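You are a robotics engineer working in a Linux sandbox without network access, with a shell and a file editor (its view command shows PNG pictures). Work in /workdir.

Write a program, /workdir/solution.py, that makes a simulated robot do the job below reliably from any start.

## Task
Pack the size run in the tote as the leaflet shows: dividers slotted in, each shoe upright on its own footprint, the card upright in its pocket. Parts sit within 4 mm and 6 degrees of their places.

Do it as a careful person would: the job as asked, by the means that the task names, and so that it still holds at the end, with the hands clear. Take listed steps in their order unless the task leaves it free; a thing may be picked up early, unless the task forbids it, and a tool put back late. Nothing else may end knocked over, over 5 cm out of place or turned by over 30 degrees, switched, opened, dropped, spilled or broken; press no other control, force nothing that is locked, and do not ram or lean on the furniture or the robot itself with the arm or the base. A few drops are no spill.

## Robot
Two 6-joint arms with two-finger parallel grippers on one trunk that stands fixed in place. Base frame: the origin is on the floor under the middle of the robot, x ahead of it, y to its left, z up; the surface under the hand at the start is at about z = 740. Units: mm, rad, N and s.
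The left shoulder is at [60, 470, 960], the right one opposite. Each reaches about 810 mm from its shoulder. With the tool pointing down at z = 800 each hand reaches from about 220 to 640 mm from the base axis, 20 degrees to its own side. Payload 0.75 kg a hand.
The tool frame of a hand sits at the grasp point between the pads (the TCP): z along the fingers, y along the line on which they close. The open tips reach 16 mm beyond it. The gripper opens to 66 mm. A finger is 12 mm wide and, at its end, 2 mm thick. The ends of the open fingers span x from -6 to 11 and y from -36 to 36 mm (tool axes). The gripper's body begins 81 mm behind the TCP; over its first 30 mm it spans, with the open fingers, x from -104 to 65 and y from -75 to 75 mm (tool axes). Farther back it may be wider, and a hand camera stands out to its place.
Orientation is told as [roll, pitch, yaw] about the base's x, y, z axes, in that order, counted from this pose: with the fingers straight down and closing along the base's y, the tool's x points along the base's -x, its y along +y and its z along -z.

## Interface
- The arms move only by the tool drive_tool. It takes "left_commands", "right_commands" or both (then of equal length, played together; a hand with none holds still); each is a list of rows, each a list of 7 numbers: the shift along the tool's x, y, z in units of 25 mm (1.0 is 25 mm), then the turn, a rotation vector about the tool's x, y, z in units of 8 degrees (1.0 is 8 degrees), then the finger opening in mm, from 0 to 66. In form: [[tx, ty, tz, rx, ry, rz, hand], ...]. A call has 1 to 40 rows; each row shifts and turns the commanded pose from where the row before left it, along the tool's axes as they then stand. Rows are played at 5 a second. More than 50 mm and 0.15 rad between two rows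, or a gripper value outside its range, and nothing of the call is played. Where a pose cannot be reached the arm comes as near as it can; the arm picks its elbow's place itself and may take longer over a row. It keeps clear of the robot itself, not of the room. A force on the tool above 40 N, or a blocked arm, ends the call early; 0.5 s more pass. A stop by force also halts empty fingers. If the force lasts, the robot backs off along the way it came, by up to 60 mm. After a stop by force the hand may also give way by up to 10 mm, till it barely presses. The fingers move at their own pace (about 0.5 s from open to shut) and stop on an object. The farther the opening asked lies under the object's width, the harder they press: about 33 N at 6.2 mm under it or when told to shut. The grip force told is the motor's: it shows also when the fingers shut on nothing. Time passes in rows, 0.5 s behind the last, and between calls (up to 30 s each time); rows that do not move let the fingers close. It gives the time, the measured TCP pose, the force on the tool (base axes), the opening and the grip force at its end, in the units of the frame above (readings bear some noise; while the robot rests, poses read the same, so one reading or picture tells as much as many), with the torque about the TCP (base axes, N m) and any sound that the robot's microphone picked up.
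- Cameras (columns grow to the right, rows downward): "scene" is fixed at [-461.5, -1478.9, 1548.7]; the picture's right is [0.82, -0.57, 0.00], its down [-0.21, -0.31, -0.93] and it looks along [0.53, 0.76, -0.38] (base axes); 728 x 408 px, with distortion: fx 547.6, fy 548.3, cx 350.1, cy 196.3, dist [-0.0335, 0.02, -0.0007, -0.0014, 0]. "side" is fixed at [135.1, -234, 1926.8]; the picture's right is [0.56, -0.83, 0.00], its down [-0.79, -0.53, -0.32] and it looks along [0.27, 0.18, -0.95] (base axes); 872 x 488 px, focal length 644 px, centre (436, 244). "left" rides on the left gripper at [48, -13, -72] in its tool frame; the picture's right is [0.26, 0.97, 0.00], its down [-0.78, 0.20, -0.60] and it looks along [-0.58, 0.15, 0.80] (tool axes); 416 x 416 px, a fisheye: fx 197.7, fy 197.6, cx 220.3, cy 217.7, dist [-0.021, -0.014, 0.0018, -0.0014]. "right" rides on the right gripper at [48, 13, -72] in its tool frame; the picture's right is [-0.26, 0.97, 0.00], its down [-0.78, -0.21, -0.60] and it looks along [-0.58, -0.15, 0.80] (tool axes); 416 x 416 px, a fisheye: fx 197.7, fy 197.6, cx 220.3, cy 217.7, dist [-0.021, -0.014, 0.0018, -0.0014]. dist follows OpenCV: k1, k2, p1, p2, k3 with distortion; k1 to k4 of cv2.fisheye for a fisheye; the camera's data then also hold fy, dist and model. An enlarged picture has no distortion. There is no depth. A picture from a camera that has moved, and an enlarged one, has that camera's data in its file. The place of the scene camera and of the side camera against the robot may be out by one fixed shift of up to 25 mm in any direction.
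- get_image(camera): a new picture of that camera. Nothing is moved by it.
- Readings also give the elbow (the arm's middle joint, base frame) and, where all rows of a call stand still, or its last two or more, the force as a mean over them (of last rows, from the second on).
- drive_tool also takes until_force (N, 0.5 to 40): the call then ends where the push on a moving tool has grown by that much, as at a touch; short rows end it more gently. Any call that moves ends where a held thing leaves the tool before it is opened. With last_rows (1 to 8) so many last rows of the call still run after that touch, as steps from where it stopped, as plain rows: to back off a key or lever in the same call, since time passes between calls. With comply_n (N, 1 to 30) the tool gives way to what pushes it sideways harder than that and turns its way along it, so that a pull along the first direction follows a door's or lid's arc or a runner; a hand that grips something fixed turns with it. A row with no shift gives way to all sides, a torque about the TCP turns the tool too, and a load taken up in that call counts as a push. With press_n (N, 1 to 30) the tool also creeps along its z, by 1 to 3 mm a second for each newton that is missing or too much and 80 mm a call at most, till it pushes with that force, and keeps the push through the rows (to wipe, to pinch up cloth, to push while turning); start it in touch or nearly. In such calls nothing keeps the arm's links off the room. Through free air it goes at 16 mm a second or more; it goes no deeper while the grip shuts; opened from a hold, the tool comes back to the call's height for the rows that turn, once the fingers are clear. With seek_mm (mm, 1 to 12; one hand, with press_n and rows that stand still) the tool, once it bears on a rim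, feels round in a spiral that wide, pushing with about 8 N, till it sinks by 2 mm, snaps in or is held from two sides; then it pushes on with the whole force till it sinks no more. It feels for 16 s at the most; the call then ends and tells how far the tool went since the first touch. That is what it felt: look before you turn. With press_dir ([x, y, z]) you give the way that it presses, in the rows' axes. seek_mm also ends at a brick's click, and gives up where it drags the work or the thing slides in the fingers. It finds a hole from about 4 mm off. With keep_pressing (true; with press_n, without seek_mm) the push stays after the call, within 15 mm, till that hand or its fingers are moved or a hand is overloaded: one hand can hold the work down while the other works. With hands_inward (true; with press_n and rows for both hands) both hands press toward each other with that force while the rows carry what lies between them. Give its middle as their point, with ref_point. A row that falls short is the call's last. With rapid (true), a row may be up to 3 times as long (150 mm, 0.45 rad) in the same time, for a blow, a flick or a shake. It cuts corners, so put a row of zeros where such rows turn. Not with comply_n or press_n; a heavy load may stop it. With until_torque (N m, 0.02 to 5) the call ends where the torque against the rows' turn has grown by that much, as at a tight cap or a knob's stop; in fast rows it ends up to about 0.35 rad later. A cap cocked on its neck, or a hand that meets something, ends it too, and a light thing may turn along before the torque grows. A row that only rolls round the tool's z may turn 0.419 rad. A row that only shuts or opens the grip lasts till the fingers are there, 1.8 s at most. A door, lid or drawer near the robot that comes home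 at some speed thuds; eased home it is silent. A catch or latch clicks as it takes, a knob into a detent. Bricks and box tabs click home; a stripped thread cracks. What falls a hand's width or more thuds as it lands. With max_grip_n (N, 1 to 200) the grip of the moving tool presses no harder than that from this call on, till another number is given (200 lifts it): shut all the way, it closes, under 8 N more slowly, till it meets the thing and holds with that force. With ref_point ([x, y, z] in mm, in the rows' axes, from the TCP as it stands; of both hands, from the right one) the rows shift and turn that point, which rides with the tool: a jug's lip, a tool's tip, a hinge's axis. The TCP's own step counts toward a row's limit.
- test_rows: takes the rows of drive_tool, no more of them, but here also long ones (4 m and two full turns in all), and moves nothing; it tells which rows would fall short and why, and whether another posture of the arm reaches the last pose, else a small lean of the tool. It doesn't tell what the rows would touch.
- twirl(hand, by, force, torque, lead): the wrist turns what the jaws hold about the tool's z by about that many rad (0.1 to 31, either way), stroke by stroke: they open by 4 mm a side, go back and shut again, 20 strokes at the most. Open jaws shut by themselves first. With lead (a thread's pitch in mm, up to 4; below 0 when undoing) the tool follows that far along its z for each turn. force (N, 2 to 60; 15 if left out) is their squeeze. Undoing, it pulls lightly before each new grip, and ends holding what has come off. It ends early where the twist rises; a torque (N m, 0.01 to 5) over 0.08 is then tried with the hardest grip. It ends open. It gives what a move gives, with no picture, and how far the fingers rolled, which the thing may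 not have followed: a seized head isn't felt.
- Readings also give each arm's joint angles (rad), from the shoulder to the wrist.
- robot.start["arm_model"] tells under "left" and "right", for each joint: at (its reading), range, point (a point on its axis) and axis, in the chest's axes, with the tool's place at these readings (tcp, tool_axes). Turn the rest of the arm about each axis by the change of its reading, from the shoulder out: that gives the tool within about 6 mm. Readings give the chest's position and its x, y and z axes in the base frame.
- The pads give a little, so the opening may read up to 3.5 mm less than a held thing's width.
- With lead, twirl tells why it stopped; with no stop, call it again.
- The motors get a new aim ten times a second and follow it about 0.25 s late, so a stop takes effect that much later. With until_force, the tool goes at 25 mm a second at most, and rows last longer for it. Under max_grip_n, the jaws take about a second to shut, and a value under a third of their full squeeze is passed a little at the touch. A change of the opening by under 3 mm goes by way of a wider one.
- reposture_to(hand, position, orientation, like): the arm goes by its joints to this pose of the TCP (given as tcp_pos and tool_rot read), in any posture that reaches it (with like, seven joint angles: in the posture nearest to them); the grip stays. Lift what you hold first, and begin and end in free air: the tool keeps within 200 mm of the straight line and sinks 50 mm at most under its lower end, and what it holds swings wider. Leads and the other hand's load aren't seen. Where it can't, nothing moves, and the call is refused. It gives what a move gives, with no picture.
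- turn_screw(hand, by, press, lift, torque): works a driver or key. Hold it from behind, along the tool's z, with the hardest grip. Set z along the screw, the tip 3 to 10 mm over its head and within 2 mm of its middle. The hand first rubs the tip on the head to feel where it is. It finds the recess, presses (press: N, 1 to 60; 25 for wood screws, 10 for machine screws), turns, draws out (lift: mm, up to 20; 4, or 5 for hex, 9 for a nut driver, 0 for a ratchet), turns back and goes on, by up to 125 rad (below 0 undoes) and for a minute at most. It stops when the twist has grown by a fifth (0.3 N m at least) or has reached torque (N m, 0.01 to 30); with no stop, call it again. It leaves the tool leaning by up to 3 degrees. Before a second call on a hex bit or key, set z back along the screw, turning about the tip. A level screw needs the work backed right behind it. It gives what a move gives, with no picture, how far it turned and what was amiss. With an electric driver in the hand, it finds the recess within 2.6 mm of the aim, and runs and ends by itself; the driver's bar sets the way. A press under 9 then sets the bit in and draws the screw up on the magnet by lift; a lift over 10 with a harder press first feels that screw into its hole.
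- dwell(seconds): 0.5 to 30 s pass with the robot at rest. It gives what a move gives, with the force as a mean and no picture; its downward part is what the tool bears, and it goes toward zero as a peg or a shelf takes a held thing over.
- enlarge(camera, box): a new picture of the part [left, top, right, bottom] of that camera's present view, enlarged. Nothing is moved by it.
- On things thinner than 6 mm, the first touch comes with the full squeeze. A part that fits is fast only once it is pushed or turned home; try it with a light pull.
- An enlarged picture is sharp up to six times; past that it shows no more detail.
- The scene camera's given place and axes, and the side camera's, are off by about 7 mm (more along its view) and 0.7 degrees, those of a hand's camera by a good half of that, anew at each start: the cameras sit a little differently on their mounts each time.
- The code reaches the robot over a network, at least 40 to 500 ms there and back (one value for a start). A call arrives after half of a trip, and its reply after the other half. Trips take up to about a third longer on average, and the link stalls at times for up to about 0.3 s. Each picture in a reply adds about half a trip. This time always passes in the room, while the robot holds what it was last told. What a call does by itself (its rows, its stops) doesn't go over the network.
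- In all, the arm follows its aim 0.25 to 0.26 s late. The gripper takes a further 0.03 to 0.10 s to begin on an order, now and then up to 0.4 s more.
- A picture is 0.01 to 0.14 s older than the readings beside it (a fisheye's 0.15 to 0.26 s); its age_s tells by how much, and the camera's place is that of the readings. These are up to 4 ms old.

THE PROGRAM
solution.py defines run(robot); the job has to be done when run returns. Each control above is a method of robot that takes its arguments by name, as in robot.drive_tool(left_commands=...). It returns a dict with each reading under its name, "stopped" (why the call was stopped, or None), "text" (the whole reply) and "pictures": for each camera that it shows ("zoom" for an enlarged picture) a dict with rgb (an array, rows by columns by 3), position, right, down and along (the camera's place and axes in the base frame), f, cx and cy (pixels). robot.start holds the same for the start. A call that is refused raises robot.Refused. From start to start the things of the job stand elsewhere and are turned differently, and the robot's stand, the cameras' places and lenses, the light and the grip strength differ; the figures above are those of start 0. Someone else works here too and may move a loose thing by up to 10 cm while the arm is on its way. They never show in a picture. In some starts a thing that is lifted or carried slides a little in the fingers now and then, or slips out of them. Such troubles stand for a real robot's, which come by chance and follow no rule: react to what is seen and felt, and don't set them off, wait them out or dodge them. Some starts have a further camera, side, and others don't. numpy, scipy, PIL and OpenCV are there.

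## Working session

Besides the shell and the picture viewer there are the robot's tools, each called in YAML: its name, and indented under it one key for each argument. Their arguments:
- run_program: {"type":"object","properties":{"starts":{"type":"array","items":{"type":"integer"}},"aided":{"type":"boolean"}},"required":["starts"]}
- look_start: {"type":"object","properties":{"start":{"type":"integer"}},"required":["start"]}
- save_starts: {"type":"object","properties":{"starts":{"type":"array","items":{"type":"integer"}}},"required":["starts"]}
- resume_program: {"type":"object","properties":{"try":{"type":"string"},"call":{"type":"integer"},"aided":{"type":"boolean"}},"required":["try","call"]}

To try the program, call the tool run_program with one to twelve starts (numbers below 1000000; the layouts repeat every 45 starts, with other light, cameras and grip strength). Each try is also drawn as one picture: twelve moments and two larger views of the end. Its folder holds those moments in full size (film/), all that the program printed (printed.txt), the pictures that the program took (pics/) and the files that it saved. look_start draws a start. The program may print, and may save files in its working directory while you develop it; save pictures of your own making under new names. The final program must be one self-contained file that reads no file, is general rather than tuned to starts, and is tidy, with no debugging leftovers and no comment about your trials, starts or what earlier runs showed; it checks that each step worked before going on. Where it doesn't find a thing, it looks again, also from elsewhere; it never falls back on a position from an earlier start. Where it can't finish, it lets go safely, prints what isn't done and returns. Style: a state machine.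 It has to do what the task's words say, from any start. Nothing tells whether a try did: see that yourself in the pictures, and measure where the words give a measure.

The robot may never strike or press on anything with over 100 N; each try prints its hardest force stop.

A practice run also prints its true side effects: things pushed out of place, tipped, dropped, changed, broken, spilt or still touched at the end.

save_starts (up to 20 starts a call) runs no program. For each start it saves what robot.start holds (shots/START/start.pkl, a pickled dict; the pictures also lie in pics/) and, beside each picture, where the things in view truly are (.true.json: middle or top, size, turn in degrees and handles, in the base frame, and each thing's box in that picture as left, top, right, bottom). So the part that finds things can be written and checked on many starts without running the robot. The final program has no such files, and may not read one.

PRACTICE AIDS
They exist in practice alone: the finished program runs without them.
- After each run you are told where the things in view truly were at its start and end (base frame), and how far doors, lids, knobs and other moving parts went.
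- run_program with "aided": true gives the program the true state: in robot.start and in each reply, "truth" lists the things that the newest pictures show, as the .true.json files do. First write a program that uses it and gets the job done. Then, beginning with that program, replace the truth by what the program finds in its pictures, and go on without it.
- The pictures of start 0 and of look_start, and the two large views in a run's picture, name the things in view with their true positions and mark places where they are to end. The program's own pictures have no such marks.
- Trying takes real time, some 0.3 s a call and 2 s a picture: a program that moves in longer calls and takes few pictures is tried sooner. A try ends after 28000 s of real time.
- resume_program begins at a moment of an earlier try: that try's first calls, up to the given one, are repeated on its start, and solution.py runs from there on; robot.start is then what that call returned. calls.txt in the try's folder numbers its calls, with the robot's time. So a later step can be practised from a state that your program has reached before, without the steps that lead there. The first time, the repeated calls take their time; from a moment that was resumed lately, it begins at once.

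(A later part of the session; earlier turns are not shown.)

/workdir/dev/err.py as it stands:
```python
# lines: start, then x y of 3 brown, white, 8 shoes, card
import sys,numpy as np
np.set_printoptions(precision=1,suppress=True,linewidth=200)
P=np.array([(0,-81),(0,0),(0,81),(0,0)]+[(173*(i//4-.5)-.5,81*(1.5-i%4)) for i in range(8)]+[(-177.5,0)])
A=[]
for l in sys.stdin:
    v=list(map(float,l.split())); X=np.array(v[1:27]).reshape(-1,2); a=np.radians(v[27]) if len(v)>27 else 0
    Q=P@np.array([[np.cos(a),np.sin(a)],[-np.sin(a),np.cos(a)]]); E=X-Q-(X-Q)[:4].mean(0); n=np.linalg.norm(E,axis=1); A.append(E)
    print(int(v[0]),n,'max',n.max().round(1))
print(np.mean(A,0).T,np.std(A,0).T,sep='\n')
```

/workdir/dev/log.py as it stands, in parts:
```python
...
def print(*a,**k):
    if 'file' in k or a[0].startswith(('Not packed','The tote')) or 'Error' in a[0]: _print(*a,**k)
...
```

run_program:
  starts: [90003,94508,99017,103518,108020,112523,117026,121527,126028,130530]
  aided: false

```text
start 90003: the program ran to its end; ended at 1552 s after 1130 calls; force stops 0; side effects: none; picture: runs/044_start90003/film.png
truly, at the start (base frame, mm): brown divider middle [569.0, 266.0, 776.0], turned 2.0 degrees; brown divider middle [568.0, 302.0, 776.0], turned 2.0 degrees; brown divider middle [567.0, 338.0, 776.0], turned 2.0 degrees; white divider middle [566.0, 374.0, 776.0], turned 2.0 degrees; pink shoe middle [369.0, -285.0, 771.0], turned -100.0 degrees; pink shoe middle [582.0, -173.0, 771.0], turned -85.0 degrees; yellow shoe middle [507.0, 519.0, 773.0], turned 4.0 degrees; yellow shoe middle [607.0, -426.0, 773.0], turned -66.0 degrees; green shoe middle [371.0, -186.0, 775.0], turned -92.0 degrees; green shoe middle [561.0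, -270.0, 775.0], turned 95.0 degrees; red shoe middle [426.0, -485.0, 778.0], turned -133.0 degrees; red shoe middle [658.0, 532.0, 777.0], turned 66.0 degrees; size run card middle [344.0, 329.0, 776.0], turned -103.0 degrees; shoe strap middle [379.0, -186.0, 793.0], turned to -0.0 degrees (shut 0.0, open 110.0); grooved tote middle [492.0, 50.0, 776.0], turned -90.0 degrees; card stand middle [343.0, 329.0, 751.0], turned -103.0 degrees
truly, at the end (base frame, mm): brown divider middle [489.0, -28.0, 774.0], turned -1.0 degrees; brown divider middle [490.0, 52.0, 774.0], turned -1.0 degrees; brown divider middle [492.0, 134.0, 774.0], turned -1.0 degrees; white divider middle [491.0, 53.0, 774.0], turned -91.0 degrees; pink shoe middle [404.0, 176.0, 775.0], turned -92.0 degrees; pink shoe middle [405.0, 95.0, 775.0], turned -91.0 degrees; yellow shoe middle [403.0, 15.0, 777.0], turned -92.0 degrees; yellow shoe middle [402.0, -66.0, 777.0], turned -91.0 degrees; green shoe middle [580.0, 172.0, 779.0], turned -92.0 degrees; green shoe middle [576.0, 91.0, 779.0], turned -92.0 degrees; red shoe middle [575.0, 10.0, 781.0], turned -91.0 degrees; red shoe middle [574.0, -71.0, 781.0], turned -91.0 degrees; size run card middle [314.0, 57.0, 800.0], turned 89.0 degrees; card stand middle [344.0, 329.0, 751.0], turned -104.0 degrees; shoe strap middle [411.0, 176.0, 790.0], turned to -0.0 degrees (shut 0.0, open 110.0); divider stand middle [568.0, 319.0, 752.0], turned -88.0 degrees
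truly, parts that move: shoe strap turns from 0 (shut) to 110 (open) degrees: -0 at the start, -0 to -0 on the way, -0 at the end; shoe strap turns from 0 (shut) to 110 (open) degrees: -0 at the start, -0 to -0 on the way, -0 at the end; shoe strap turns from 0 (shut) to 110 (open) degrees: -0 at the start, -0 to -0 on the way, -0 at the end; shoe strap turns from 0 (shut) to 110 (open) degrees: -0 at the start, -0 to -0 on the way, -0 at the end; shoe strap turns from 0 (shut) to 110 (open) degrees: -0 at the start, -0 to -0 on the way, -0 at the end; shoe strap turns from 0 (shut) to 110 (open) degrees: -0 at the start, -0 to -0 on the way, -0 at the end; shoe strap turns from 0 (shut) to 110 (open) degrees: -0 at the start, -0 to -0 on the way, -0 at the end; shoe strap turns from 0 (shut) to 110 (open) degrees: -0 at the start, -0 to -0 on the way, -0 at the end
insert: the cross divider has not gone into its slots
pick: the right red shoe is not where it was
The tote is packed.

start 94508: the program ran to its end; ended at 1726 s after 1107 calls; force stops 0; side effects: none; picture: runs/044_start94508/film.png
truly, at the start (base frame, mm): brown divider middle [549.0, 181.0, 776.0], turned 1.0 degrees; brown divider middle [548.0, 217.0, 776.0], turned 1.0 degrees; brown divider middle [548.0, 253.0, 776.0], turned 1.0 degrees; white divider middle [547.0, 289.0, 776.0], turned 1.0 degrees; pink shoe middle [372.0, -410.0, 771.0], turned -98.0 degrees; pink shoe middle [571.0, -299.0, 771.0], turned 85.0 degrees; yellow shoe middle [365.0, 404.0, 773.0], turned -62.0 degrees; yellow shoe middle [584.0, -560.0, 773.0], turned 43.0 degrees; green shoe middle [384.0, -280.0, 775.0], turned -89.0 degrees; green shoe middle [561.0, -405.0, 775.0], turned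 95.0 degrees; red shoe middle [413.0, -574.0, 778.0], turned -133.0 degrees; red shoe middle [553.0, 413.0, 777.0], turned 38.0 degrees; size run card middle [326.0, 258.0, 776.0], turned -92.0 degrees; shoe strap middle [372.0, 408.0, 790.0], turned to -0.0 degrees (shut 0.0, open 110.0); card stand middle [325.0, 259.0, 751.0], turned -92.0 degrees; shoe strap middle [548.0, 420.0, 796.0], turned to -0.0 degrees (shut 0.0, open 110.0)
truly, at the end (base frame, mm): brown divider middle [494.0, -129.0, 774.0], turned 180.0 degrees; brown divider middle [493.0, -49.0, 774.0], turned 0.0 degrees; brown divider middle [495.0, 32.0, 774.0], turned 0.0 degrees; white divider middle [493.0, -48.0, 774.0], turned -90.0 degrees; pink shoe middle [407.0, 74.0, 775.0], turned -91.0 degrees; pink shoe middle [406.0, -8.0, 775.0], turned -90.0 degrees; yellow shoe middle [407.0, -87.0, 777.0], turned -90.0 degrees; yellow shoe middle [406.0, -169.0, 777.0], turned -90.0 degrees; green shoe middle [580.0, 72.0, 779.0], turned -91.0 degrees; green shoe middle [579.0, -8.0, 779.0], turned -90.0 degrees; red shoe middle [579.0, -89.0, 781.0], turned -90.0 degrees; red shoe middle [578.0, -170.0, 781.0], turned -90.0 degrees; size run card middle [317.0, -48.0, 800.0], turned 89.0 degrees; card stand middle [322.0, 259.0, 751.0], turned -91.0 degrees; shoe strap middle [413.0, -169.0, 794.0], turned to -0.0 degrees (shut 0.0, open 110.0); divider stand middle [548.0, 237.0, 752.0], turned -90.0 degrees
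truly, parts that move: shoe strap turns from 0 (shut) to 110 (open) degrees: -0 at the start, -0 to -0 on the way, -0 at the end; shoe strap turns from 0 (shut) to 110 (open) degrees: -0 at the start, -0 to -0 on the way, -0 at the end; shoe strap turns from 0 (shut) to 110 (open) degrees: -0 at the start, -0 to -0 on the way, -0 at the end; shoe strap turns from 0 (shut) to 110 (open) degrees: -0 at the start, -0 to -0 on the way, -0 at the end; shoe strap turns from 0 (shut) to 110 (open) degrees: -0 at the start, -0 to -0 on the way, -0 at the end; shoe strap turns from 0 (shut) to 110 (open) degrees: -0 at the start, -0 to -0 on the way, -0 at the end; shoe strap turns from 0 (shut) to 110 (open) degrees: -0 at the start, -0 to -0 on the way, -0 at the end; shoe strap turns from 0 (shut) to 110 (open) degrees: -0 at the start, -0 to -0 on the way, -0 at the end
The tote is packed.

start 99017: the program ran to its end; ended at 1609 s after 1172 calls; force stops 0; side effects: none; picture: runs/044_start99017/film.png
truly, at the start (base frame, mm): brown divider middle [550.0, 104.0, 776.0], turned 0.0 degrees; brown divider middle [551.0, 140.0, 776.0], turned 0.0 degrees; brown divider middle [551.0, 176.0, 776.0], turned 0.0 degrees; white divider middle [551.0, 212.0, 776.0], turned 0.0 degrees; pink shoe middle [404.0, -429.0, 771.0], turned -97.0 degrees; pink shoe middle [601.0, -365.0, 771.0], turned -85.0 degrees; yellow shoe middle [375.0, 347.0, 773.0], turned -99.0 degrees; yellow shoe middle [626.0, -596.0, 773.0], turned -22.0 degrees; green shoe middle [400.0, -332.0, 775.0], turned -93.0 degrees; green shoe middle [610.0, -460.0, 775.0], turned 90.0 degrees; red shoe middle [413.0, -575.0, 778.0], turned -60.0 degrees; red shoe middle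 [578.0, 389.0, 777.0], turned 114.0 degrees; size run card middle [341.0, 174.0, 776.0], turned -99.0 degrees; shoe strap middle [383.0, 346.0, 790.0], turned to -0.0 degrees (shut 0.0, open 110.0); shoe strap middle [570.0, 385.0, 796.0], turned to -0.0 degrees (shut 0.0, open 110.0); card stand middle [339.0, 175.0, 751.0], turned -99.0 degrees
truly, at the end (base frame, mm): brown divider middle [495.0, -180.0, 774.0], turned 180.0 degrees; brown divider middle [494.0, -99.0, 774.0], turned 180.0 degrees; brown divider middle [495.0, -18.0, 774.0], turned 0.0 degrees; white divider middle [495.0, -99.0, 774.0], turned -90.0 degrees; pink shoe middle [408.0, 23.0, 775.0], turned -90.0 degrees; pink shoe middle [407.0, -58.0, 775.0], turned -90.0 degrees; yellow shoe middle [409.0, -138.0, 777.0], turned -90.0 degrees; yellow shoe middle [407.0, -220.0, 777.0], turned -90.0 degrees; green shoe middle [583.0, 21.0, 779.0], turned -91.0 degrees; green shoe middle [581.0, -59.0, 779.0], turned -90.0 degrees; red shoe middle [581.0, -138.0, 781.0], turned -90.0 degrees; red shoe middle [579.0, -220.0, 781.0], turned -90.0 degrees; size run card middle [318.0, -98.0, 800.0], turned 90.0 degrees; shoe strap middle [414.0, -220.0, 794.0], turned to -0.0 degrees (shut 0.0, open 110.0); shoe strap middle [417.0, -138.0, 794.0], turned to -0.0 degrees (shut 0.0, open 110.0); shoe strap middle [587.0, -220.0, 800.0], turned to -0.0 degrees (shut 0.0, open 110.0)
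truly, parts that move: shoe strap turns from 0 (shut) to 110 (open) degrees: -0 at the start, -0 to -0 on the way, -0 at the end; shoe strap turns from 0 (shut) to 110 (open) degrees: -0 at the start, -0 to -0 on the way, -0 at the end; shoe strap turns from 0 (shut) to 110 (open) degrees: -0 at the start, -0 to -0 on the way, -0 at the end; shoe strap turns from 0 (shut) to 110 (open) degrees: -0 at the start, -0 to -0 on the way, -0 at the end; shoe strap turns from 0 (shut) to 110 (open) degrees: -0 at the start, -0 to -0 on the way, -0 at the end; shoe strap turns from 0 (shut) to 110 (open) degrees: -0 at the start, -0 to -0 on the way, -0 at the end; shoe strap turns from 0 (shut) to 110 (open) degrees: -0 at the start, -0 to -0 on the way, -0 at the end; shoe strap turns from 0 (shut) to 110 (open) degrees: -0 at the start, -0 to -0 on the way, -0 at the end
The tote is packed.

start 103518: the program ran to its end; ended at 1768 s after 1068 calls; force stops 0; side effects: none; picture: runs/044_start103518/film.png
truly, at the start (base frame, mm): brown divider middle [522.0, 76.0, 776.0], turned -3.0 degrees; brown divider middle [524.0, 112.0, 776.0], turned -3.0 degrees; brown divider middle [525.0, 148.0, 776.0], turned -3.0 degrees; white divider middle [527.0, 184.0, 776.0], turned -3.0 degrees; pink shoe middle [365.0, -488.0, 771.0], turned -95.0 degrees; pink shoe middle [566.0, -373.0, 771.0], turned 102.0 degrees; yellow shoe middle [304.0, 356.0, 773.0], turned -128.0 degrees; yellow shoe middle [557.0, -632.0, 773.0], turned 32.0 degrees; green shoe middle [319.0, -373.0, 775.0], turned -92.0 degrees; green shoe middle [564.0, -487.0, 775.0], turned 90.0 degrees; red shoe middle [354.0, -647.0, 778.0], turned -178.0 degrees; red shoe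 middle [490.0, 330.0, 777.0], turned 24.0 degrees; size run card middle [296.0, 185.0, 776.0], turned -83.0 degrees; card stand middle [295.0, 185.0, 751.0], turned -83.0 degrees; shoe strap middle [310.0, 351.0, 790.0], turned to -0.0 degrees (shut 0.0, open 110.0); grooved tote middle [441.0, -150.0, 776.0], turned -90.0 degrees
truly, at the end (base frame, mm): brown divider middle [446.0, -233.0, 774.0], turned -180.0 degrees; brown divider middle [445.0, -151.0, 774.0], turned -180.0 degrees; brown divider middle [445.0, -70.0, 774.0], turned 0.0 degrees; white divider middle [445.0, -151.0, 774.0], turned -90.0 degrees; pink shoe middle [358.0, -29.0, 775.0], turned -90.0 degrees; pink shoe middle [359.0, -111.0, 775.0], turned -90.0 degrees; yellow shoe middle [358.0, -191.0, 777.0], turned -90.0 degrees; yellow shoe middle [358.0, -274.0, 777.0], turned -90.0 degrees; green shoe middle [531.0, -30.0, 779.0], turned -90.0 degrees; green shoe middle [530.0, -110.0, 779.0], turned -90.0 degrees; red shoe middle [530.0, -192.0, 781.0], turned -90.0 degrees; red shoe middle [530.0, -271.0, 781.0], turned -89.0 degrees; size run card middle [268.0, -152.0, 800.0], turned 90.0 degrees; shoe strap middle [365.0, -274.0, 794.0], turned to -0.0 degrees (shut 0.0, open 110.0); shoe strap middle [538.0, -272.0, 800.0], turned to -0.0 degrees (shut 0.0, open 110.0); shoe strap middle [366.0, -191.0, 794.0], turned to -0.0 degrees (shut 0.0, open 110.0)
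truly, parts that move: shoe strap turns from 0 (shut) to 110 (open) degrees: -0 at the start, -0 to -0 on the way, -0 at the end; shoe strap turns from 0 (shut) to 110 (open) degrees: -0 at the start, -0 to -0 on the way, -0 at the end; shoe strap turns from 0 (shut) to 110 (open) degrees: -0 at the start, -0 to -0 on the way, -0 at the end; shoe strap turns from 0 (shut) to 110 (open) degrees: -0 at the start, -0 to -0 on the way, -0 at the end; shoe strap turns from 0 (shut) to 110 (open) degrees: -0 at the start, -0 to -0 on the way, -0 at the end; shoe strap turns from 0 (shut) to 110 (open) degrees: -0 at the start, -0 to -0 on the way, -0 at the end; shoe strap turns from 0 (shut) to 110 (open) degrees: -0 at the start, -0 to -0 on the way, -0 at the end; shoe strap turns from 0 (shut) to 110 (open) degrees: -0 at the start, -0 to -0 on the way, -0 at the end
carry: the right arm was stopped: stopped in row 1 (right hand): the held thing left the tool; the commanded pose is now the measured one
insert: the card has not gone into its slots
The tote is packed.

start 108020: the program ran to its end; ended at 1361 s after 979 calls; force stops 0; side effects: none; picture: runs/044_start108020/film.png
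truly, at the start (base frame, mm): brown divider middle [525.0, 123.0, 776.0], turned 3.0 degrees; brown divider middle [523.0, 158.0, 776.0], turned 3.0 degrees; brown divider middle [521.0, 194.0, 776.0], turned 3.0 degrees; white divider middle [519.0, 230.0, 776.0], turned 3.0 degrees; pink shoe middle [306.0, -457.0, 771.0], turned -86.0 degrees; pink shoe middle [558.0, -317.0, 771.0], turned -86.0 degrees; yellow shoe middle [314.0, 333.0, 773.0], turned 98.0 degrees; yellow shoe middle [494.0, -579.0, 773.0], turned -6.0 degrees; green shoe middle [315.0, -330.0, 775.0], turned -96.0 degrees; green shoe middle [550.0, -439.0, 775.0], turned 87.0 degrees; red shoe middle [317.0, -552.0, 778.0], turned 97.0 degrees; red shoe middle [571.0, 341.0, 777.0], turned -77.0 degrees; size run card middle [273.0, 142.0, 776.0], turned -66.0 degrees; grooved tote middle [441.0, -100.0, 776.0], turned -90.0 degrees; shoe strap middle [307.0, 332.0, 790.0], turned to -0.0 degrees (shut 0.0, open 110.0); shoe strap middle [323.0, -331.0, 793.0], turned to -0.0 degrees (shut 0.0, open 110.0)
truly, at the end (base frame, mm): brown divider middle [445.0, -182.0, 774.0], turned 180.0 degrees; brown divider middle [446.0, -100.0, 774.0], turned 180.0 degrees; brown divider middle [445.0, -20.0, 774.0], turned 0.0 degrees; white divider middle [446.0, -100.0, 774.0], turned -90.0 degrees; pink shoe middle [358.0, 21.0, 775.0], turned -91.0 degrees; pink shoe middle [359.0, -59.0, 775.0], turned -90.0 degrees; yellow shoe middle [357.0, -141.0, 777.0], turned -90.0 degrees; yellow shoe middle [358.0, -222.0, 777.0], turned -90.0 degrees; green shoe middle [532.0, 20.0, 779.0], turned -91.0 degrees; green shoe middle [531.0, -60.0, 779.0], turned -90.0 degrees; red shoe middle [531.0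, -142.0, 781.0], turned -91.0 degrees; red shoe middle [532.0, -221.0, 781.0], turned -90.0 degrees; size run card middle [268.0, -101.0, 800.0], turned -89.0 degrees; shoe strap middle [365.0, -222.0, 794.0], turned to -0.0 degrees (shut 0.0, open 110.0); shoe strap middle [540.0, -221.0, 800.0], turned to -0.0 degrees (shut 0.0, open 110.0); shoe strap middle [365.0, -141.0, 794.0], turned to -0.0 degrees (shut 0.0, open 110.0)
truly, parts that move: shoe strap turns from 0 (shut) to 110 (open) degrees: -0 at the start, -0 to -0 on the way, -0 at the end; shoe strap turns from 0 (shut) to 110 (open) degrees: -0 at the start, -0 to -0 on the way, -0 at the end; shoe strap turns from 0 (shut) to 110 (open) degrees: -0 at the start, -0 to -0 on the way, -0 at the end; shoe strap turns from 0 (shut) to 110 (open) degrees: -0 at the start, -0 to -0 on the way, -0 at the end; shoe strap turns from 0 (shut) to 110 (open) degrees: -0 at the start, -0 to -0 on the way, -0 at the end; shoe strap turns from 0 (shut) to 110 (open) degrees: -0 at the start, -0 to -0 on the way, -0 at the end; shoe strap turns from 0 (shut) to 110 (open) degrees: -0 at the start, -0 to -0 on the way, -0 at the end; shoe strap turns from 0 (shut) to 110 (open) degrees: -0 at the start, -0 to -0 on the way, -0 at the end
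insert: the cross divider has not gone into its slots
The tote is packed.

start 112523: the program ran to its end; ended at 1758 s after 988 calls; force stops 0; side effects: none; picture: runs/044_start112523/film.png
truly, at the start (base frame, mm): brown divider middle [514.0, 76.0, 776.0], turned 3.0 degrees; brown divider middle [512.0, 112.0, 776.0], turned 3.0 degrees; brown divider middle [511.0, 148.0, 776.0], turned 3.0 degrees; white divider middle [509.0, 184.0, 776.0], turned 3.0 degrees; pink shoe middle [333.0, -470.0, 771.0], turned -92.0 degrees; pink shoe middle [519.0, -370.0, 771.0], turned -88.0 degrees; yellow shoe middle [421.0, 313.0, 773.0], turned 170.0 degrees; yellow shoe middle [535.0, -654.0, 773.0], turned -49.0 degrees; green shoe middle [353.0, -382.0, 775.0], turned -90.0 degrees; green shoe middle [512.0, -465.0, 775.0], turned 91.0 degrees; red shoe middle [362.0, -655.0, 778.0], turned 5.0 degrees; red shoe middle [583.0, 331.0, 777.0], turned -31.0 degrees; size run card middle [278.0, 70.0, 776.0], turned -75.0 degrees; card stand middle [277.0, 70.0, 751.0], turned -75.0 degrees; shoe strap middle [420.0, 305.0, 790.0], turned to -0.0 degrees (shut 0.0, open 110.0); divider stand middle [511.0, 130.0, 752.0], turned -87.0 degrees
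truly, at the end (base frame, mm): brown divider middle [444.0, -231.0, 774.0], turned 0.0 degrees; brown divider middle [444.0, -150.0, 774.0], turned -180.0 degrees; brown divider middle [444.0, -70.0, 774.0], turned 0.0 degrees; white divider middle [445.0, -151.0, 774.0], turned -90.0 degrees; pink shoe middle [358.0, -29.0, 775.0], turned -90.0 degrees; pink shoe middle [358.0, -111.0, 775.0], turned -90.0 degrees; yellow shoe middle [357.0, -192.0, 777.0], turned -90.0 degrees; yellow shoe middle [357.0, -272.0, 777.0], turned -90.0 degrees; green shoe middle [531.0, -30.0, 779.0], turned -90.0 degrees; green shoe middle [530.0, -111.0, 779.0], turned -89.0 degrees; red shoe middle [531.0, -191.0, 781.0], turned -90.0 degrees; red shoe middle [531.0, -272.0, 781.0], turned -90.0 degrees; size run card middle [268.0, -152.0, 800.0], turned -90.0 degrees; shoe strap middle [365.0, -272.0, 794.0], turned to -0.0 degrees (shut 0.0, open 110.0); shoe strap middle [540.0, -272.0, 800.0], turned to -0.0 degrees (shut 0.0, open 110.0); shoe strap middle [365.0, -191.0, 794.0], turned to -0.0 degrees (shut 0.0, open 110.0)
truly, parts that move: shoe strap turns from 0 (shut) to 110 (open) degrees: -0 at the start, -0 to -0 on the way, -0 at the end; shoe strap turns from 0 (shut) to 110 (open) degrees: -0 at the start, -0 to -0 on the way, -0 at the end; shoe strap turns from 0 (shut) to 110 (open) degrees: -0 at the start, -0 to -0 on the way, -0 at the end; shoe strap turns from 0 (shut) to 110 (open) degrees: -0 at the start, -0 to -0 on the way, -0 at the end; shoe strap turns from 0 (shut) to 110 (open) degrees: -0 at the start, -0 to -0 on the way, -0 at the end; shoe strap turns from 0 (shut) to 110 (open) degrees: -0 at the start, -0 to -0 on the way, -0 at the end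; shoe strap turns from 0 (shut) to 110 (open) degrees: -0 at the start, -0 to -0 on the way, -0 at the end; shoe strap turns from 0 (shut) to 110 (open) degrees: -0 at the start, -0 to -0 on the way, -0 at the end
pick: the right green shoe is not where it was
The tote is packed.

start 117026: the program ran to its end; ended at 1415 s after 974 calls; force stops 0; side effects: none; picture: runs/044_start117026/film.png
truly, at the start (base frame, mm): brown divider middle [579.0, 121.0, 776.0], turned -4.0 degrees; brown divider middle [581.0, 157.0, 776.0], turned -4.0 degrees; brown divider middle [584.0, 193.0, 776.0], turned -4.0 degrees; white divider middle [586.0, 229.0, 776.0], turned -4.0 degrees; pink shoe middle [371.0, -452.0, 771.0], turned -71.0 degrees; pink shoe middle [582.0, -333.0, 771.0], turned -97.0 degrees; yellow shoe middle [514.0, 416.0, 773.0], turned 93.0 degrees; yellow shoe middle [562.0, -544.0, 773.0], turned -69.0 degrees; green shoe middle [408.0, -326.0, 775.0], turned -99.0 degrees; green shoe middle [578.0, -428.0, 775.0], turned 95.0 degrees; red shoe middle [376.0, -624.0, 778.0], turned -135.0 degrees; red shoe middle [666.0, 386.0, 777.0], turned -163.0 degrees; size run card middle [300.0, 183.0, 776.0], turned -89.0 degrees; card stand middle [299.0, 183.0, 751.0], turned -89.0 degrees; divider stand middle [583.0, 175.0, 752.0], turned -94.0 degrees; shoe strap middle [507.0, 416.0, 790.0], turned to -0.0 degrees (shut 0.0, open 110.0)
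truly, at the end (base frame, mm): brown divider middle [495.0, -186.0, 774.0], turned -180.0 degrees; brown divider middle [494.0, -104.0, 774.0], turned -180.0 degrees; brown divider middle [494.0, -24.0, 774.0], turned 0.0 degrees; white divider middle [495.0, -104.0, 774.0], turned -90.0 degrees; pink shoe middle [406.0, 16.0, 775.0], turned -90.0 degrees; pink shoe middle [408.0, -65.0, 775.0], turned -90.0 degrees; yellow shoe middle [408.0, -145.0, 777.0], turned -90.0 degrees; yellow shoe middle [407.0, -227.0, 777.0], turned -90.0 degrees; green shoe middle [579.0, 18.0, 779.0], turned -90.0 degrees; green shoe middle [581.0, -63.0, 779.0], turned -89.0 degrees; red shoe middle [581.0, -145.0, 781.0], turned -90.0 degrees; red shoe middle [581.0, -225.0, 781.0], turned -89.0 degrees; size run card middle [318.0, -106.0, 800.0], turned -90.0 degrees; shoe strap middle [415.0, -227.0, 794.0], turned to -0.0 degrees (shut 0.0, open 110.0); shoe strap middle [415.0, -144.0, 794.0], turned to -0.0 degrees (shut 0.0, open 110.0); shoe strap middle [590.0, -225.0, 800.0], turned to -0.0 degrees (shut 0.0, open 110.0)
truly, parts that move: shoe strap turns from 0 (shut) to 110 (open) degrees: -0 at the start, -0 to -0 on the way, -0 at the end; shoe strap turns from 0 (shut) to 110 (open) degrees: -0 at the start, -0 to -0 on the way, -0 at the end; shoe strap turns from 0 (shut) to 110 (open) degrees: -0 at the start, -0 to -0 on the way, -0 at the end; shoe strap turns from 0 (shut) to 110 (open) degrees: -0 at the start, -0 to -0 on the way, -0 at the end; shoe strap turns from 0 (shut) to 110 (open) degrees: -0 at the start, -0 to -0 on the way, -0 at the end; shoe strap turns from 0 (shut) to 110 (open) degrees: -0 at the start, -0 to -0 on the way, -0 at the end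; shoe strap turns from 0 (shut) to 110 (open) degrees: -0 at the start, -0 to -0 on the way, -0 at the end; shoe strap turns from 0 (shut) to 110 (open) degrees: -0 at the start, -0 to -0 on the way, -0 at the end
The tote is packed.

start 121527: the program ran to its end; ended at 1369 s after 934 calls; force stops 0; side effects: none; picture: runs/044_start121527/film.png
truly, at the start (base frame, mm): brown divider middle [507.0, 187.0, 776.0], turned 4.0 degrees; brown divider middle [504.0, 223.0, 776.0], turned 4.0 degrees; brown divider middle [502.0, 259.0, 776.0], turned 4.0 degrees; white divider middle [499.0, 295.0, 776.0], turned 4.0 degrees; pink shoe middle [275.0, -401.0, 771.0], turned 78.0 degrees; pink shoe middle [491.0, -294.0, 771.0], turned -102.0 degrees; yellow shoe middle [321.0, 461.0, 773.0], turned -135.0 degrees; yellow shoe middle [494.0, -514.0, 773.0], turned 138.0 degrees; green shoe middle [276.0, -282.0, 775.0], turned -107.0 degrees; green shoe middle [468.0, -391.0, 775.0], turned 92.0 degrees; red shoe middle [304.0, -591.0, 778.0], turned 35.0 degrees; red shoe middle [481.0, 486.0, 777.0], turned -21.0 degrees; size run card middle [239.0, 207.0, 776.0], turned -118.0 degrees; grooved tote middle [391.0, -50.0, 776.0], turned -90.0 degrees; shoe strap middle [284.0, -284.0, 793.0], turned to -0.0 degrees (shut 0.0, open 110.0); card stand middle [238.0, 208.0, 751.0], turned -118.0 degrees
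truly, at the end (base frame, mm): brown divider middle [395.0, -128.0, 774.0], turned -180.0 degrees; brown divider middle [395.0, -47.0, 774.0], turned 0.0 degrees; brown divider middle [394.0, 35.0, 774.0], turned 0.0 degrees; white divider middle [395.0, -47.0, 774.0], turned -90.0 degrees; pink shoe middle [308.0, 74.0, 775.0], turned -90.0 degrees; pink shoe middle [308.0, -7.0, 775.0], turned -90.0 degrees; yellow shoe middle [307.0, -88.0, 777.0], turned -90.0 degrees; yellow shoe middle [308.0, -167.0, 777.0], turned -89.0 degrees; green shoe middle [480.0, 74.0, 779.0], turned -90.0 degrees; green shoe middle [480.0, -6.0, 779.0], turned -90.0 degrees; red shoe middle [481.0, -88.0, 781.0], turned -90.0 degrees; red shoe middle [479.0, -168.0, 781.0], turned -90.0 degrees; size run card middle [219.0, -47.0, 800.0], turned 90.0 degrees; shoe strap middle [316.0, -167.0, 794.0], turned to -0.0 degrees (shut 0.0, open 110.0); shoe strap middle [488.0, -168.0, 800.0], turned to -0.0 degrees (shut 0.0, open 110.0); divider stand middle [502.0, 242.0, 752.0], turned -87.0 degrees
truly, parts that move: shoe strap turns from 0 (shut) to 110 (open) degrees: -0 at the start, -0 to -0 on the way, -0 at the end; shoe strap turns from 0 (shut) to 110 (open) degrees: -0 at the start, -0 to -0 on the way, -0 at the end; shoe strap turns from 0 (shut) to 110 (open) degrees: -0 at the start, -0 to -0 on the way, -0 at the end; shoe strap turns from 0 (shut) to 110 (open) degrees: -0 at the start, -0 to -0 on the way, -0 at the end; shoe strap turns from 0 (shut) to 110 (open) degrees: -0 at the start, -0 to -0 on the way, -0 at the end; shoe strap turns from 0 (shut) to 110 (open) degrees: -0 at the start, -0 to -0 on the way, -0 at the end; shoe strap turns from 0 (shut) to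 110 (open) degrees: -0 at the start, -0 to -0 on the way, -0 at the end; shoe strap turns from 0 (shut) to 110 (open) degrees: -0 at the start, -0 to -0 on the way, -0 at the end
The tote is packed.

start 126028: the program ran to its end; ended at 1541 s after 997 calls; force stops 0; side effects: none; picture: runs/044_start126028/film.png
truly, at the start (base frame, mm): brown divider middle [478.0, 124.0, 776.0], turned -5.0 degrees; brown divider middle [481.0, 160.0, 776.0], turned -5.0 degrees; brown divider middle [485.0, 196.0, 776.0], turned -5.0 degrees; white divider middle [488.0, 232.0, 776.0], turned -5.0 degrees; pink shoe middle [318.0, -456.0, 771.0], turned -121.0 degrees; pink shoe middle [444.0, -330.0, 771.0], turned -88.0 degrees; yellow shoe middle [242.0, 357.0, 773.0], turned -33.0 degrees; yellow shoe middle [470.0, -602.0, 773.0], turned 148.0 degrees; green shoe middle [276.0, -316.0, 775.0], turned -87.0 degrees; green shoe middle [487.0, -421.0, 775.0], turned 81.0 degrees; red shoe middle [301.0, -624.0, 778.0], turned -171.0 degrees; red shoe middle [460.0, 378.0, 777.0], turned -71.0 degrees; size run card middle [227.0, 165.0, 776.0], turned -116.0 degrees; grooved tote middle [391.0, -100.0, 776.0], turned -90.0 degrees; shoe strap middle [468.0, 381.0, 796.0], turned to -0.0 degrees (shut 0.0, open 110.0); divider stand middle [483.0, 178.0, 752.0], turned -95.0 degrees
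truly, at the end (base frame, mm): brown divider middle [395.0, -182.0, 774.0], turned -180.0 degrees; brown divider middle [394.0, -100.0, 774.0], turned 0.0 degrees; brown divider middle [395.0, -20.0, 774.0], turned 0.0 degrees; white divider middle [395.0, -101.0, 774.0], turned -90.0 degrees; pink shoe middle [307.0, 21.0, 775.0], turned -90.0 degrees; pink shoe middle [308.0, -60.0, 775.0], turned -90.0 degrees; yellow shoe middle [308.0, -141.0, 777.0], turned -90.0 degrees; yellow shoe middle [309.0, -220.0, 777.0], turned -90.0 degrees; green shoe middle [480.0, 20.0, 779.0], turned -90.0 degrees; green shoe middle [481.0, -59.0, 779.0], turned -90.0 degrees; red shoe middle [481.0, -140.0, 781.0], turned -90.0 degrees; red shoe middle [480.0, -221.0, 781.0], turned -89.0 degrees; size run card middle [218.0, -100.0, 800.0], turned -90.0 degrees; shoe strap middle [316.0, -220.0, 794.0], turned to -0.0 degrees (shut 0.0, open 110.0); shoe strap middle [489.0, -221.0, 800.0], turned to -0.0 degrees (shut 0.0, open 110.0); shoe strap middle [315.0, -141.0, 794.0], turned to -0.0 degrees (shut 0.0, open 110.0)
truly, parts that move: shoe strap turns from 0 (shut) to 110 (open) degrees: -0 at the start, -0 to -0 on the way, -0 at the end; shoe strap turns from 0 (shut) to 110 (open) degrees: -0 at the start, -0 to -0 on the way, -0 at the end; shoe strap turns from 0 (shut) to 110 (open) degrees: -0 at the start, -0 to -0 on the way, -0 at the end; shoe strap turns from 0 (shut) to 110 (open) degrees: -0 at the start, -0 to -0 on the way, -0 at the end; shoe strap turns from 0 (shut) to 110 (open) degrees: -0 at the start, -0 to -0 on the way, -0 at the end; shoe strap turns from 0 (shut) to 110 (open) degrees: -0 at the start, -0 to -0 on the way, -0 at the end;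 shoe strap turns from 0 (shut) to 110 (open) degrees: -0 at the start, -0 to -0 on the way, -0 at the end; shoe strap turns from 0 (shut) to 110 (open) degrees: -0 at the start, -0 to -0 on the way, -0 at the end
insert: the middle divider has not gone into its slots
The tote is packed.

start 130530: the program ran to its end; ended at 1849 s after 1067 calls; force stops 0; side effects: none; picture: runs/044_start130530/film.png
truly, at the start (base frame, mm): brown divider middle [558.0, 160.0, 776.0], turned -2.0 degrees; brown divider middle [559.0, 196.0, 776.0], turned -2.0 degrees; brown divider middle [560.0, 232.0, 776.0], turned -2.0 degrees; white divider middle [561.0, 268.0, 776.0], turned -2.0 degrees; pink shoe middle [432.0, -456.0, 771.0], turned -83.0 degrees; pink shoe middle [595.0, -312.0, 771.0], turned -95.0 degrees; yellow shoe middle [353.0, 416.0, 773.0], turned -151.0 degrees; yellow shoe middle [551.0, -620.0, 773.0], turned -21.0 degrees; green shoe middle [360.0, -344.0, 775.0], turned -90.0 degrees; green shoe middle [609.0, -424.0, 775.0], turned 82.0 degrees; red shoe middle [396.0, -629.0, 778.0], turned 151.0 degrees; red shoe middle [586.0, 392.0, 777.0], turned 72.0 degrees; size run card middle [321.0, 140.0, 776.0], turned -94.0 degrees; grooved tote middle [491.0, -100.0, 776.0], turned -90.0 degrees; shoe strap middle [368.0, -343.0, 793.0], turned to -0.0 degrees (shut 0.0, open 110.0); card stand middle [320.0, 140.0, 751.0], turned -94.0 degrees
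truly, at the end (base frame, mm): brown divider middle [495.0, -181.0, 774.0], turned 180.0 degrees; brown divider middle [494.0, -100.0, 774.0], turned 180.0 degrees; brown divider middle [495.0, -19.0, 774.0], turned 0.0 degrees; white divider middle [495.0, -100.0, 774.0], turned -90.0 degrees; pink shoe middle [408.0, 21.0, 775.0], turned -90.0 degrees; pink shoe middle [408.0, -60.0, 775.0], turned -90.0 degrees; yellow shoe middle [409.0, -140.0, 777.0], turned -90.0 degrees; yellow shoe middle [408.0, -222.0, 777.0], turned -90.0 degrees; green shoe middle [582.0, 19.0, 779.0], turned -90.0 degrees; green shoe middle [581.0, -59.0, 779.0], turned -89.0 degrees; red shoe middle [581.0, -140.0, 781.0], turned -90.0 degrees; red shoe middle [581.0, -221.0, 781.0], turned -90.0 degrees; size run card middle [319.0, -99.0, 800.0], turned -90.0 degrees; shoe strap middle [416.0, -222.0, 794.0], turned to -0.0 degrees (shut 0.0, open 110.0); shoe strap middle [417.0, -140.0, 794.0], turned to -0.0 degrees (shut 0.0, open 110.0); shoe strap middle [590.0, -221.0, 800.0], turned to -0.0 degrees (shut 0.0, open 110.0)
truly, parts that move: shoe strap turns from 0 (shut) to 110 (open) degrees: -0 at the start, -0 to -0 on the way, -0 at the end; shoe strap turns from 0 (shut) to 110 (open) degrees: -0 at the start, -0 to -0 on the way, -0 at the end; shoe strap turns from 0 (shut) to 110 (open) degrees: -0 at the start, -0 to -0 on the way, -0 at the end; shoe strap turns from 0 (shut) to 110 (open) degrees: -0 at the start, -0 to -0 on the way, -0 at the end; shoe strap turns from 0 (shut) to 110 (open) degrees: -0 at the start, -0 to -0 on the way, -0 at the end; shoe strap turns from 0 (shut) to 110 (open) degrees: -0 at the start, -0 to -0 on the way, -0 at the end;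 shoe strap turns from 0 (shut) to 110 (open) degrees: -0 at the start, -0 to -0 on the way, -0 at the end; shoe strap turns from 0 (shut) to 110 (open) degrees: -0 at the start, -0 to -0 on the way, -0 at the end
insert: the left divider has not gone into its slots
insert: the left divider has not gone into its slots
The tote is packed.
```

```bash
cd /workdir && python3 dev/err.py <<'E'
90003 489 -28 490 52 492 134 491 53 404 176 405 95 403 15 402 -66 580 172 576 91 575 10 574 -71 314 57 -1.1
94508 494 -129 493 -49 495 32 493 -48 407 74 406 -8 407 -87 406 -169 580 72 579 -8 579 -89 578 -170 317 -48 -0.3
99017 495 -180 494 -99 495 -18 495 -99 408 23 407 -58 409 -138 407 -220 583 21 581 -59 581 -138 579 -220 318 -98
103518 446 -233 445 -151 445 -70 445 -151 358 -29 359 -111 358 -191 358 -274 531 -30 530 -110 530 -192 530 -271 268 -152
108020 445 -182 446 -100 445 -20 446 -100 358 21 359 -59 357 -141 358 -222 532 20 531 -60 531 -142 532 -221 268 -101
112523 444 -231 444 -150 444 -70 445 -151 358 -29 358 -111 357 -192 357 -272 531 -30 530 -111 531 -191 531 -272 268 -152
117026 495 -186 494 -104 494 -24 495 -104 406 16 408 -65 408 -145 407 -227 579 18 581 -63 581 -145 581 -225 318 -106
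121527 395 -128 395 -47 394 35 395 -47 308 74 308 -7 307 -88 308 -167 480 74 480 -6 481 -88 479 -168 219 -47
126028 395 -182 394 -100 395 -20 395 -101 307 21 308 -60 308 -141 309 -220 480 20 481 -59 481 -140 480 -221 218 -100
130530 495 -181 494 -100 495 -19 495 -100 408 21 408 -60 409 -140 408 -222 582 19 581 -59 581 -140 581 -221 319 -99
E
cmp solution.py dev/final_041.py && echo same
```

```text
90003 [0.2 0.9 0.3 0.6 1.9 0.7 1.1 1.3 1.3 1.4 0.9 0.6 1.3] max 1.9
94508 [0.8 0.9 1.  0.9 0.7 1.1 1.6 0.6 0.7 1.1 0.7 1.2 0.9] max 1.6
99017 [0.2 0.8 0.2 0.2 0.6 0.9 2.  0.9 2.7 0.6 1.5 1.8 1.2] max 2.7
103518 [1.1 0.4 0.4 0.4 0.8 0.8 0.8 1.3 0.4 1.5 1.3 2.2 0.8] max 2.2
108020 [0.7 0.7 0.7 0.7 0.5 1.1 1.5 0.5 1.1 0.5 1.1 1.1 0.5] max 1.5
112523 [0.6 0.6 0.6 0.9 0.8 1.2 1.  0.2 1.2 1.  0.8 0.8 2. ] max 2.0
117026 [0.7 0.7 0.7 0.7 1.8 1.1 0.5 1.1 1.8 1.1 0.5 1.1 1.8] max 1.8
121527 [0.4 0.4 1.1 0.4 0.8 0.8 1.1 1.3 1.1 0.8 0.8 1.8 1.8] max 1.8
126028 [0.4 1.1 0.4 0.4 0.8 0.4 0.4 2.6 1.1 1.3 1.3 1.5 1.1] max 2.6
130530 [0.2 0.8 0.2 0.2 0.6 0.6 1.3 0.6 2.8 0.6 0.6 0.6 2. ] max 2.8
[[ 0.2 -0.4 -0.1  0.2 -0.4  0.2  0.1  0.   0.2 -0.4 -0.1 -0.5  0.9]
 [-0.1  0.1 -0.1  0.1 -0.  -0.2  0.4  0.3 -0.8  0.2  0.1  0.6 -0.1]]
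[[0.4 0.4 0.4 0.4 0.8 0.6 0.8 0.6 1.1 0.6 0.6 0.9 0.5]
 [0.4 0.5 0.4 0.3 0.5 0.6 0.8 1.  0.8 0.7 0.8 0.6 0.9]]
same
```

View /workdir/runs/044_start103518/film.png

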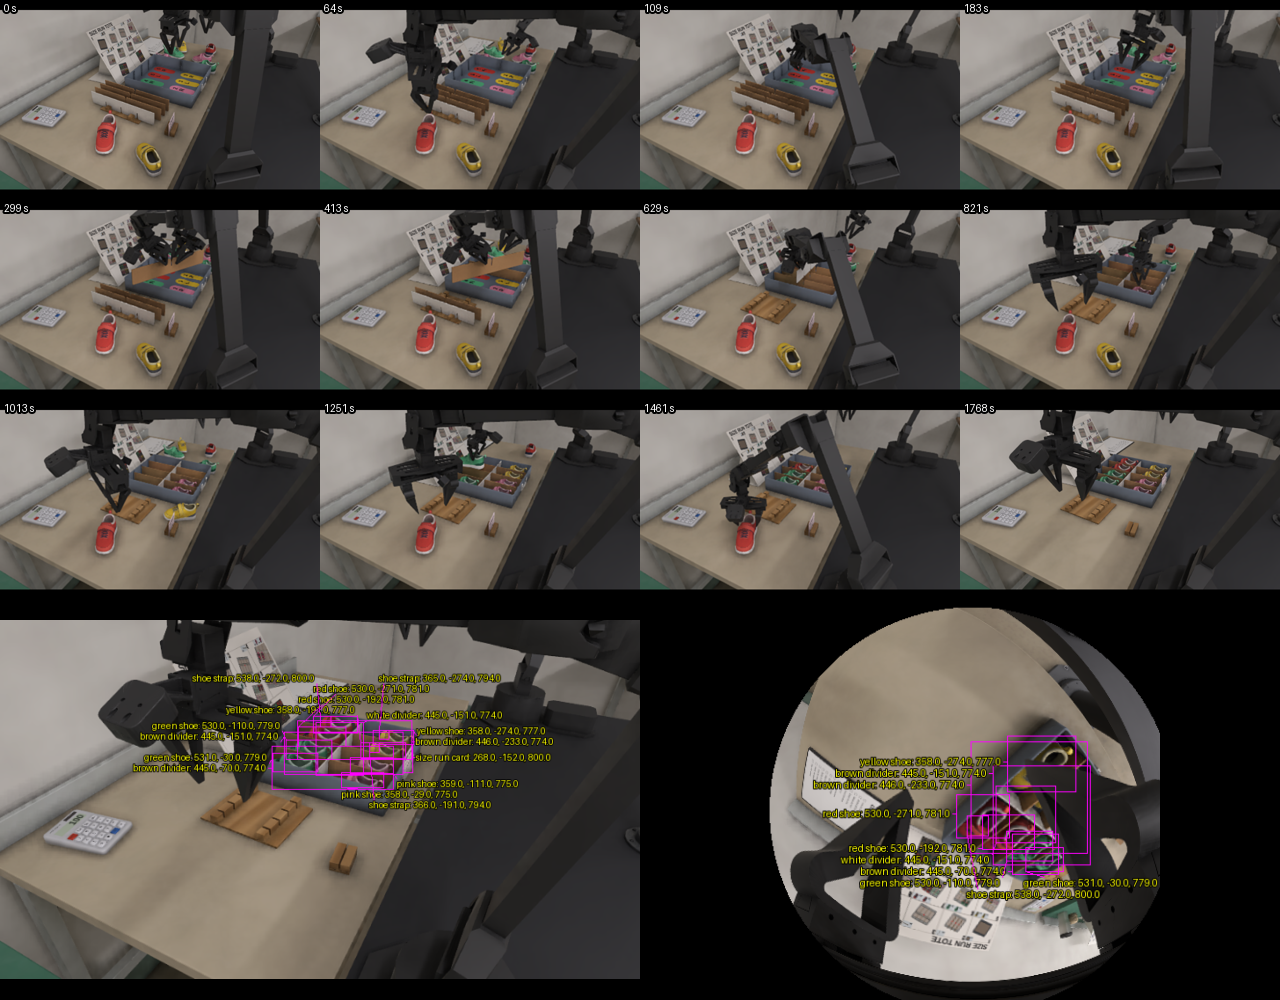

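```bash
cd /workdir && head -5 runs/044_start103518/calls.txt | cut -c1-250; grep -n -i -B4 -A4 "left the tool" runs/044_start103518/calls.txt | cut -c1-260; grep -n '"carry"\|def carry\|def pick\|def insert\|def state_' solution.py
```

```text
1 1.2 s reposture_to
2 2.2 s reposture_to
3 4.7 s drive_tool
4 7.2 s drive_tool
5 8.5 s dwell
1916:    def pick(self):
1964:    def carry(self):
1971:    def insert(self):
```

```bash
cd /workdir && sed -n 1905,1995p solution.py; ls runs/044_start103518/film
```

```text
            return self.inspect
        if waiting[0].pose is None:
            return self.survey
        self.leg = next_leg(self.bench, waiting)
        if self.leg is None:
            waiting[0].packed = waiting[0].error(self.bench.tote) < JUST_PLACED
            if not waiting[0].packed:
                self.forget(waiting[0])
            raise Trouble(f"there is no way to move the {waiting[0].name}")
        return self.pick

    def pick(self):
        bench, part, arm, grasp = self.bench, self.leg.part, self.leg.arm, self.leg.grasp.pose
        self.focus = part.pose[:3, 3]
        lift = max(CRUISE + 4, part.points[:, 2].max() + 12) - self.lowest(part.pose @ grasp)
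        bench.park(bench.other(arm))
        bench.travel(arm, [arm.nearest(shift(z=lift + more) @ part.pose @ grasp) for more in (45, 10, 70)], OPEN)
        view = bench.look(arm)
        if apart(part.pose, bench.tote.pose)[0] < 260:
            bench.follow_tote([view], bench.standing())
        change = self.refit(part, view)
        if not self.review([view], [thing for thing in self.loose_things() if thing.pose is not None
                                    and thing not in self.group(part) and apart(thing.pose, part.pose)[0] < 160]):
            return self.survey
        if (change > (12, 8)).any():
            return self.plan
        arm.slide(shift(z=lift) @ part.pose @ grasp)
        if (self.refit(part, bench.look(arm)) > (5, 4)).any():
            return self.plan
        tool = part.pose @ grasp
        arm.slide(shift(z=lift - 5) @ aslant(tool, lift), opening=self.leg.opening)
        arm.lower(tool, 10, 2.5, slack=8 if part.fallen else 4.5)
        arm.settle(tool, 1.2)
        arm.seize(part, part.pose, self.leg.grasp)
        self.leg.source, part.stand = None if part.fallen else (part.pose, part.stand), None
        arm.rise(CRUISE)
        return self.hand_over if self.leg.taker else self.carry

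    def hand_over(self):
        bench, part, giver, leg = self.bench, self.leg.part, self.leg.arm, self.leg.taker
        taker = leg.arm
        bench.park(taker)
        bench.travel(giver, [giver.nearest(self.goal @ inverse(giver.hold))])
        bench.face(taker, giver.carried()[0].middle, np.array([-1, 0.3 * taker.sign, 0.8]), [280, 340])
        self.measure_load(giver, spread((3, 2, 3), (2, 4, 1.5)))
        tool = giver.tool @ giver.hold @ leg.grasp.pose
        bench.travel(taker, [taker.nearest(tool @ BACK_OFF)], leg.opening)
        try:
            taker.slide(tool @ shift(z=-25))
            taker.slide(tool)
            taker.settle(tool, 1.0)
            taker.seize(part, giver.tool @ giver.hold, leg.grasp)
            giver.load, self.leg = None, leg
        finally:
            empty = giver if taker.load else taker
            empty.grip(leg.opening)
            empty.slide(empty.tool @ BACK_OFF)
        return self.carry

    def carry(self):
        self.bench.park(self.bench.other(self.leg.arm))
        self.hover()
        if isinstance(self.leg.part, Board):
            return self.set_down if self.leg.stand else self.insert
        return self.set_down if self.bench.in_tote(self.goal) else self.lay_aside

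    def insert(self):
        """Slots a board in corner first. The card also feels its way along the tote's wall."""
        arm, part = self.leg.arm, self.leg.part
        mouth, wall = (POCKET_TOP, self.bench.tote.pose[:3, 0]) if part is self.card else (RIM, np.zeros(3))
        end = (2.8 if part is self.card else 1.4) + 0.6 * min(self.leg.tries, 2)    # of the low corner's slot

        def tool(along, height, tilt=12.0, press=0.0):
            """With the low corner at this height and the other one tilt higher."""
            tilted = shift(part.half + along) @ turn_y(tilt / 2 / part.half) @ shift(-part.half)
            return shift(*wall * press + UP * (height - self.goal[2, 3])) @ self.goal @ tilted @ inverse(arm.hold)

        self.watch()
        arm.slide(tool(-3, RIM + 12, press=-4))
        arm.lower(tool(-3, RIM + 5, press=-4), 10)
        self.measure_load(arm, spread(1.5, 1.0))
        arm.lower(tool(-3, mouth + 3, press=-4), 6, 2.0)
        arm.settle(tool(-3, mouth + 3, press=2), 1.2)
        arm.lower(tool(-3, mouth - 5, press=2), 6, 2.0)
        arm.ease_to(tool(end, mouth - 5, 9, press=2), 0)
        arm.settle(tool(end, mouth - 5, 9, press=2), 1.3, 2)
        arm.ease_to(tool(end, mouth - 6, 0, press=2), 0)
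        for height in (mouth - 17, self.goal[2, 3] + 20, self.goal[2, 3] + 2):
            arm.lower(tool(0, height, 0, press=1), 7, 2.0, slack=np.inf)
            if self.measure_load(arm, spread((1.5, 1.5, 3), (1, 2, 1)))[1] * DEG * part.half > 4:
                break       # it rubs on a wall and turns in the fingers; let go, it slides home
00_0s.png
01_64s.png
02_109s.png
03_183s.png
04_299s.png
05_413s.png
06_629s.png
07_821s.png
08_1013s.png
09_1251s.png
10_1461s.png
11_1768s.png
```

```bash
cd /workdir && ls runs/044_start103518/pics | grep -c right.*png; python3 - <<'E'
import glob
from PIL import Image,ImageDraw
f=sorted(glob.glob('runs/044_start103518/pics/*right*.png')+glob.glob('runs/044_start103518/pics/*right*.jpg'),key=lambda s:int(s.split('/')[-1].split('_')[0]))
print(len(f))
n=12;s=150
S=Image.new('RGB',(n*s,((len(f)+n-1)//n)*s))
for i,p in enumerate(f):
    im=Image.open(p).convert('RGB').resize((s,s));ImageDraw.Draw(im).text((2,2),p.split('/')[-1].split('_')[0],fill='yellow');S.paste(im,(i%n*s,i//n*s))
S.save('dev/sheet_103518.png')
E
```

```text
98
98
```

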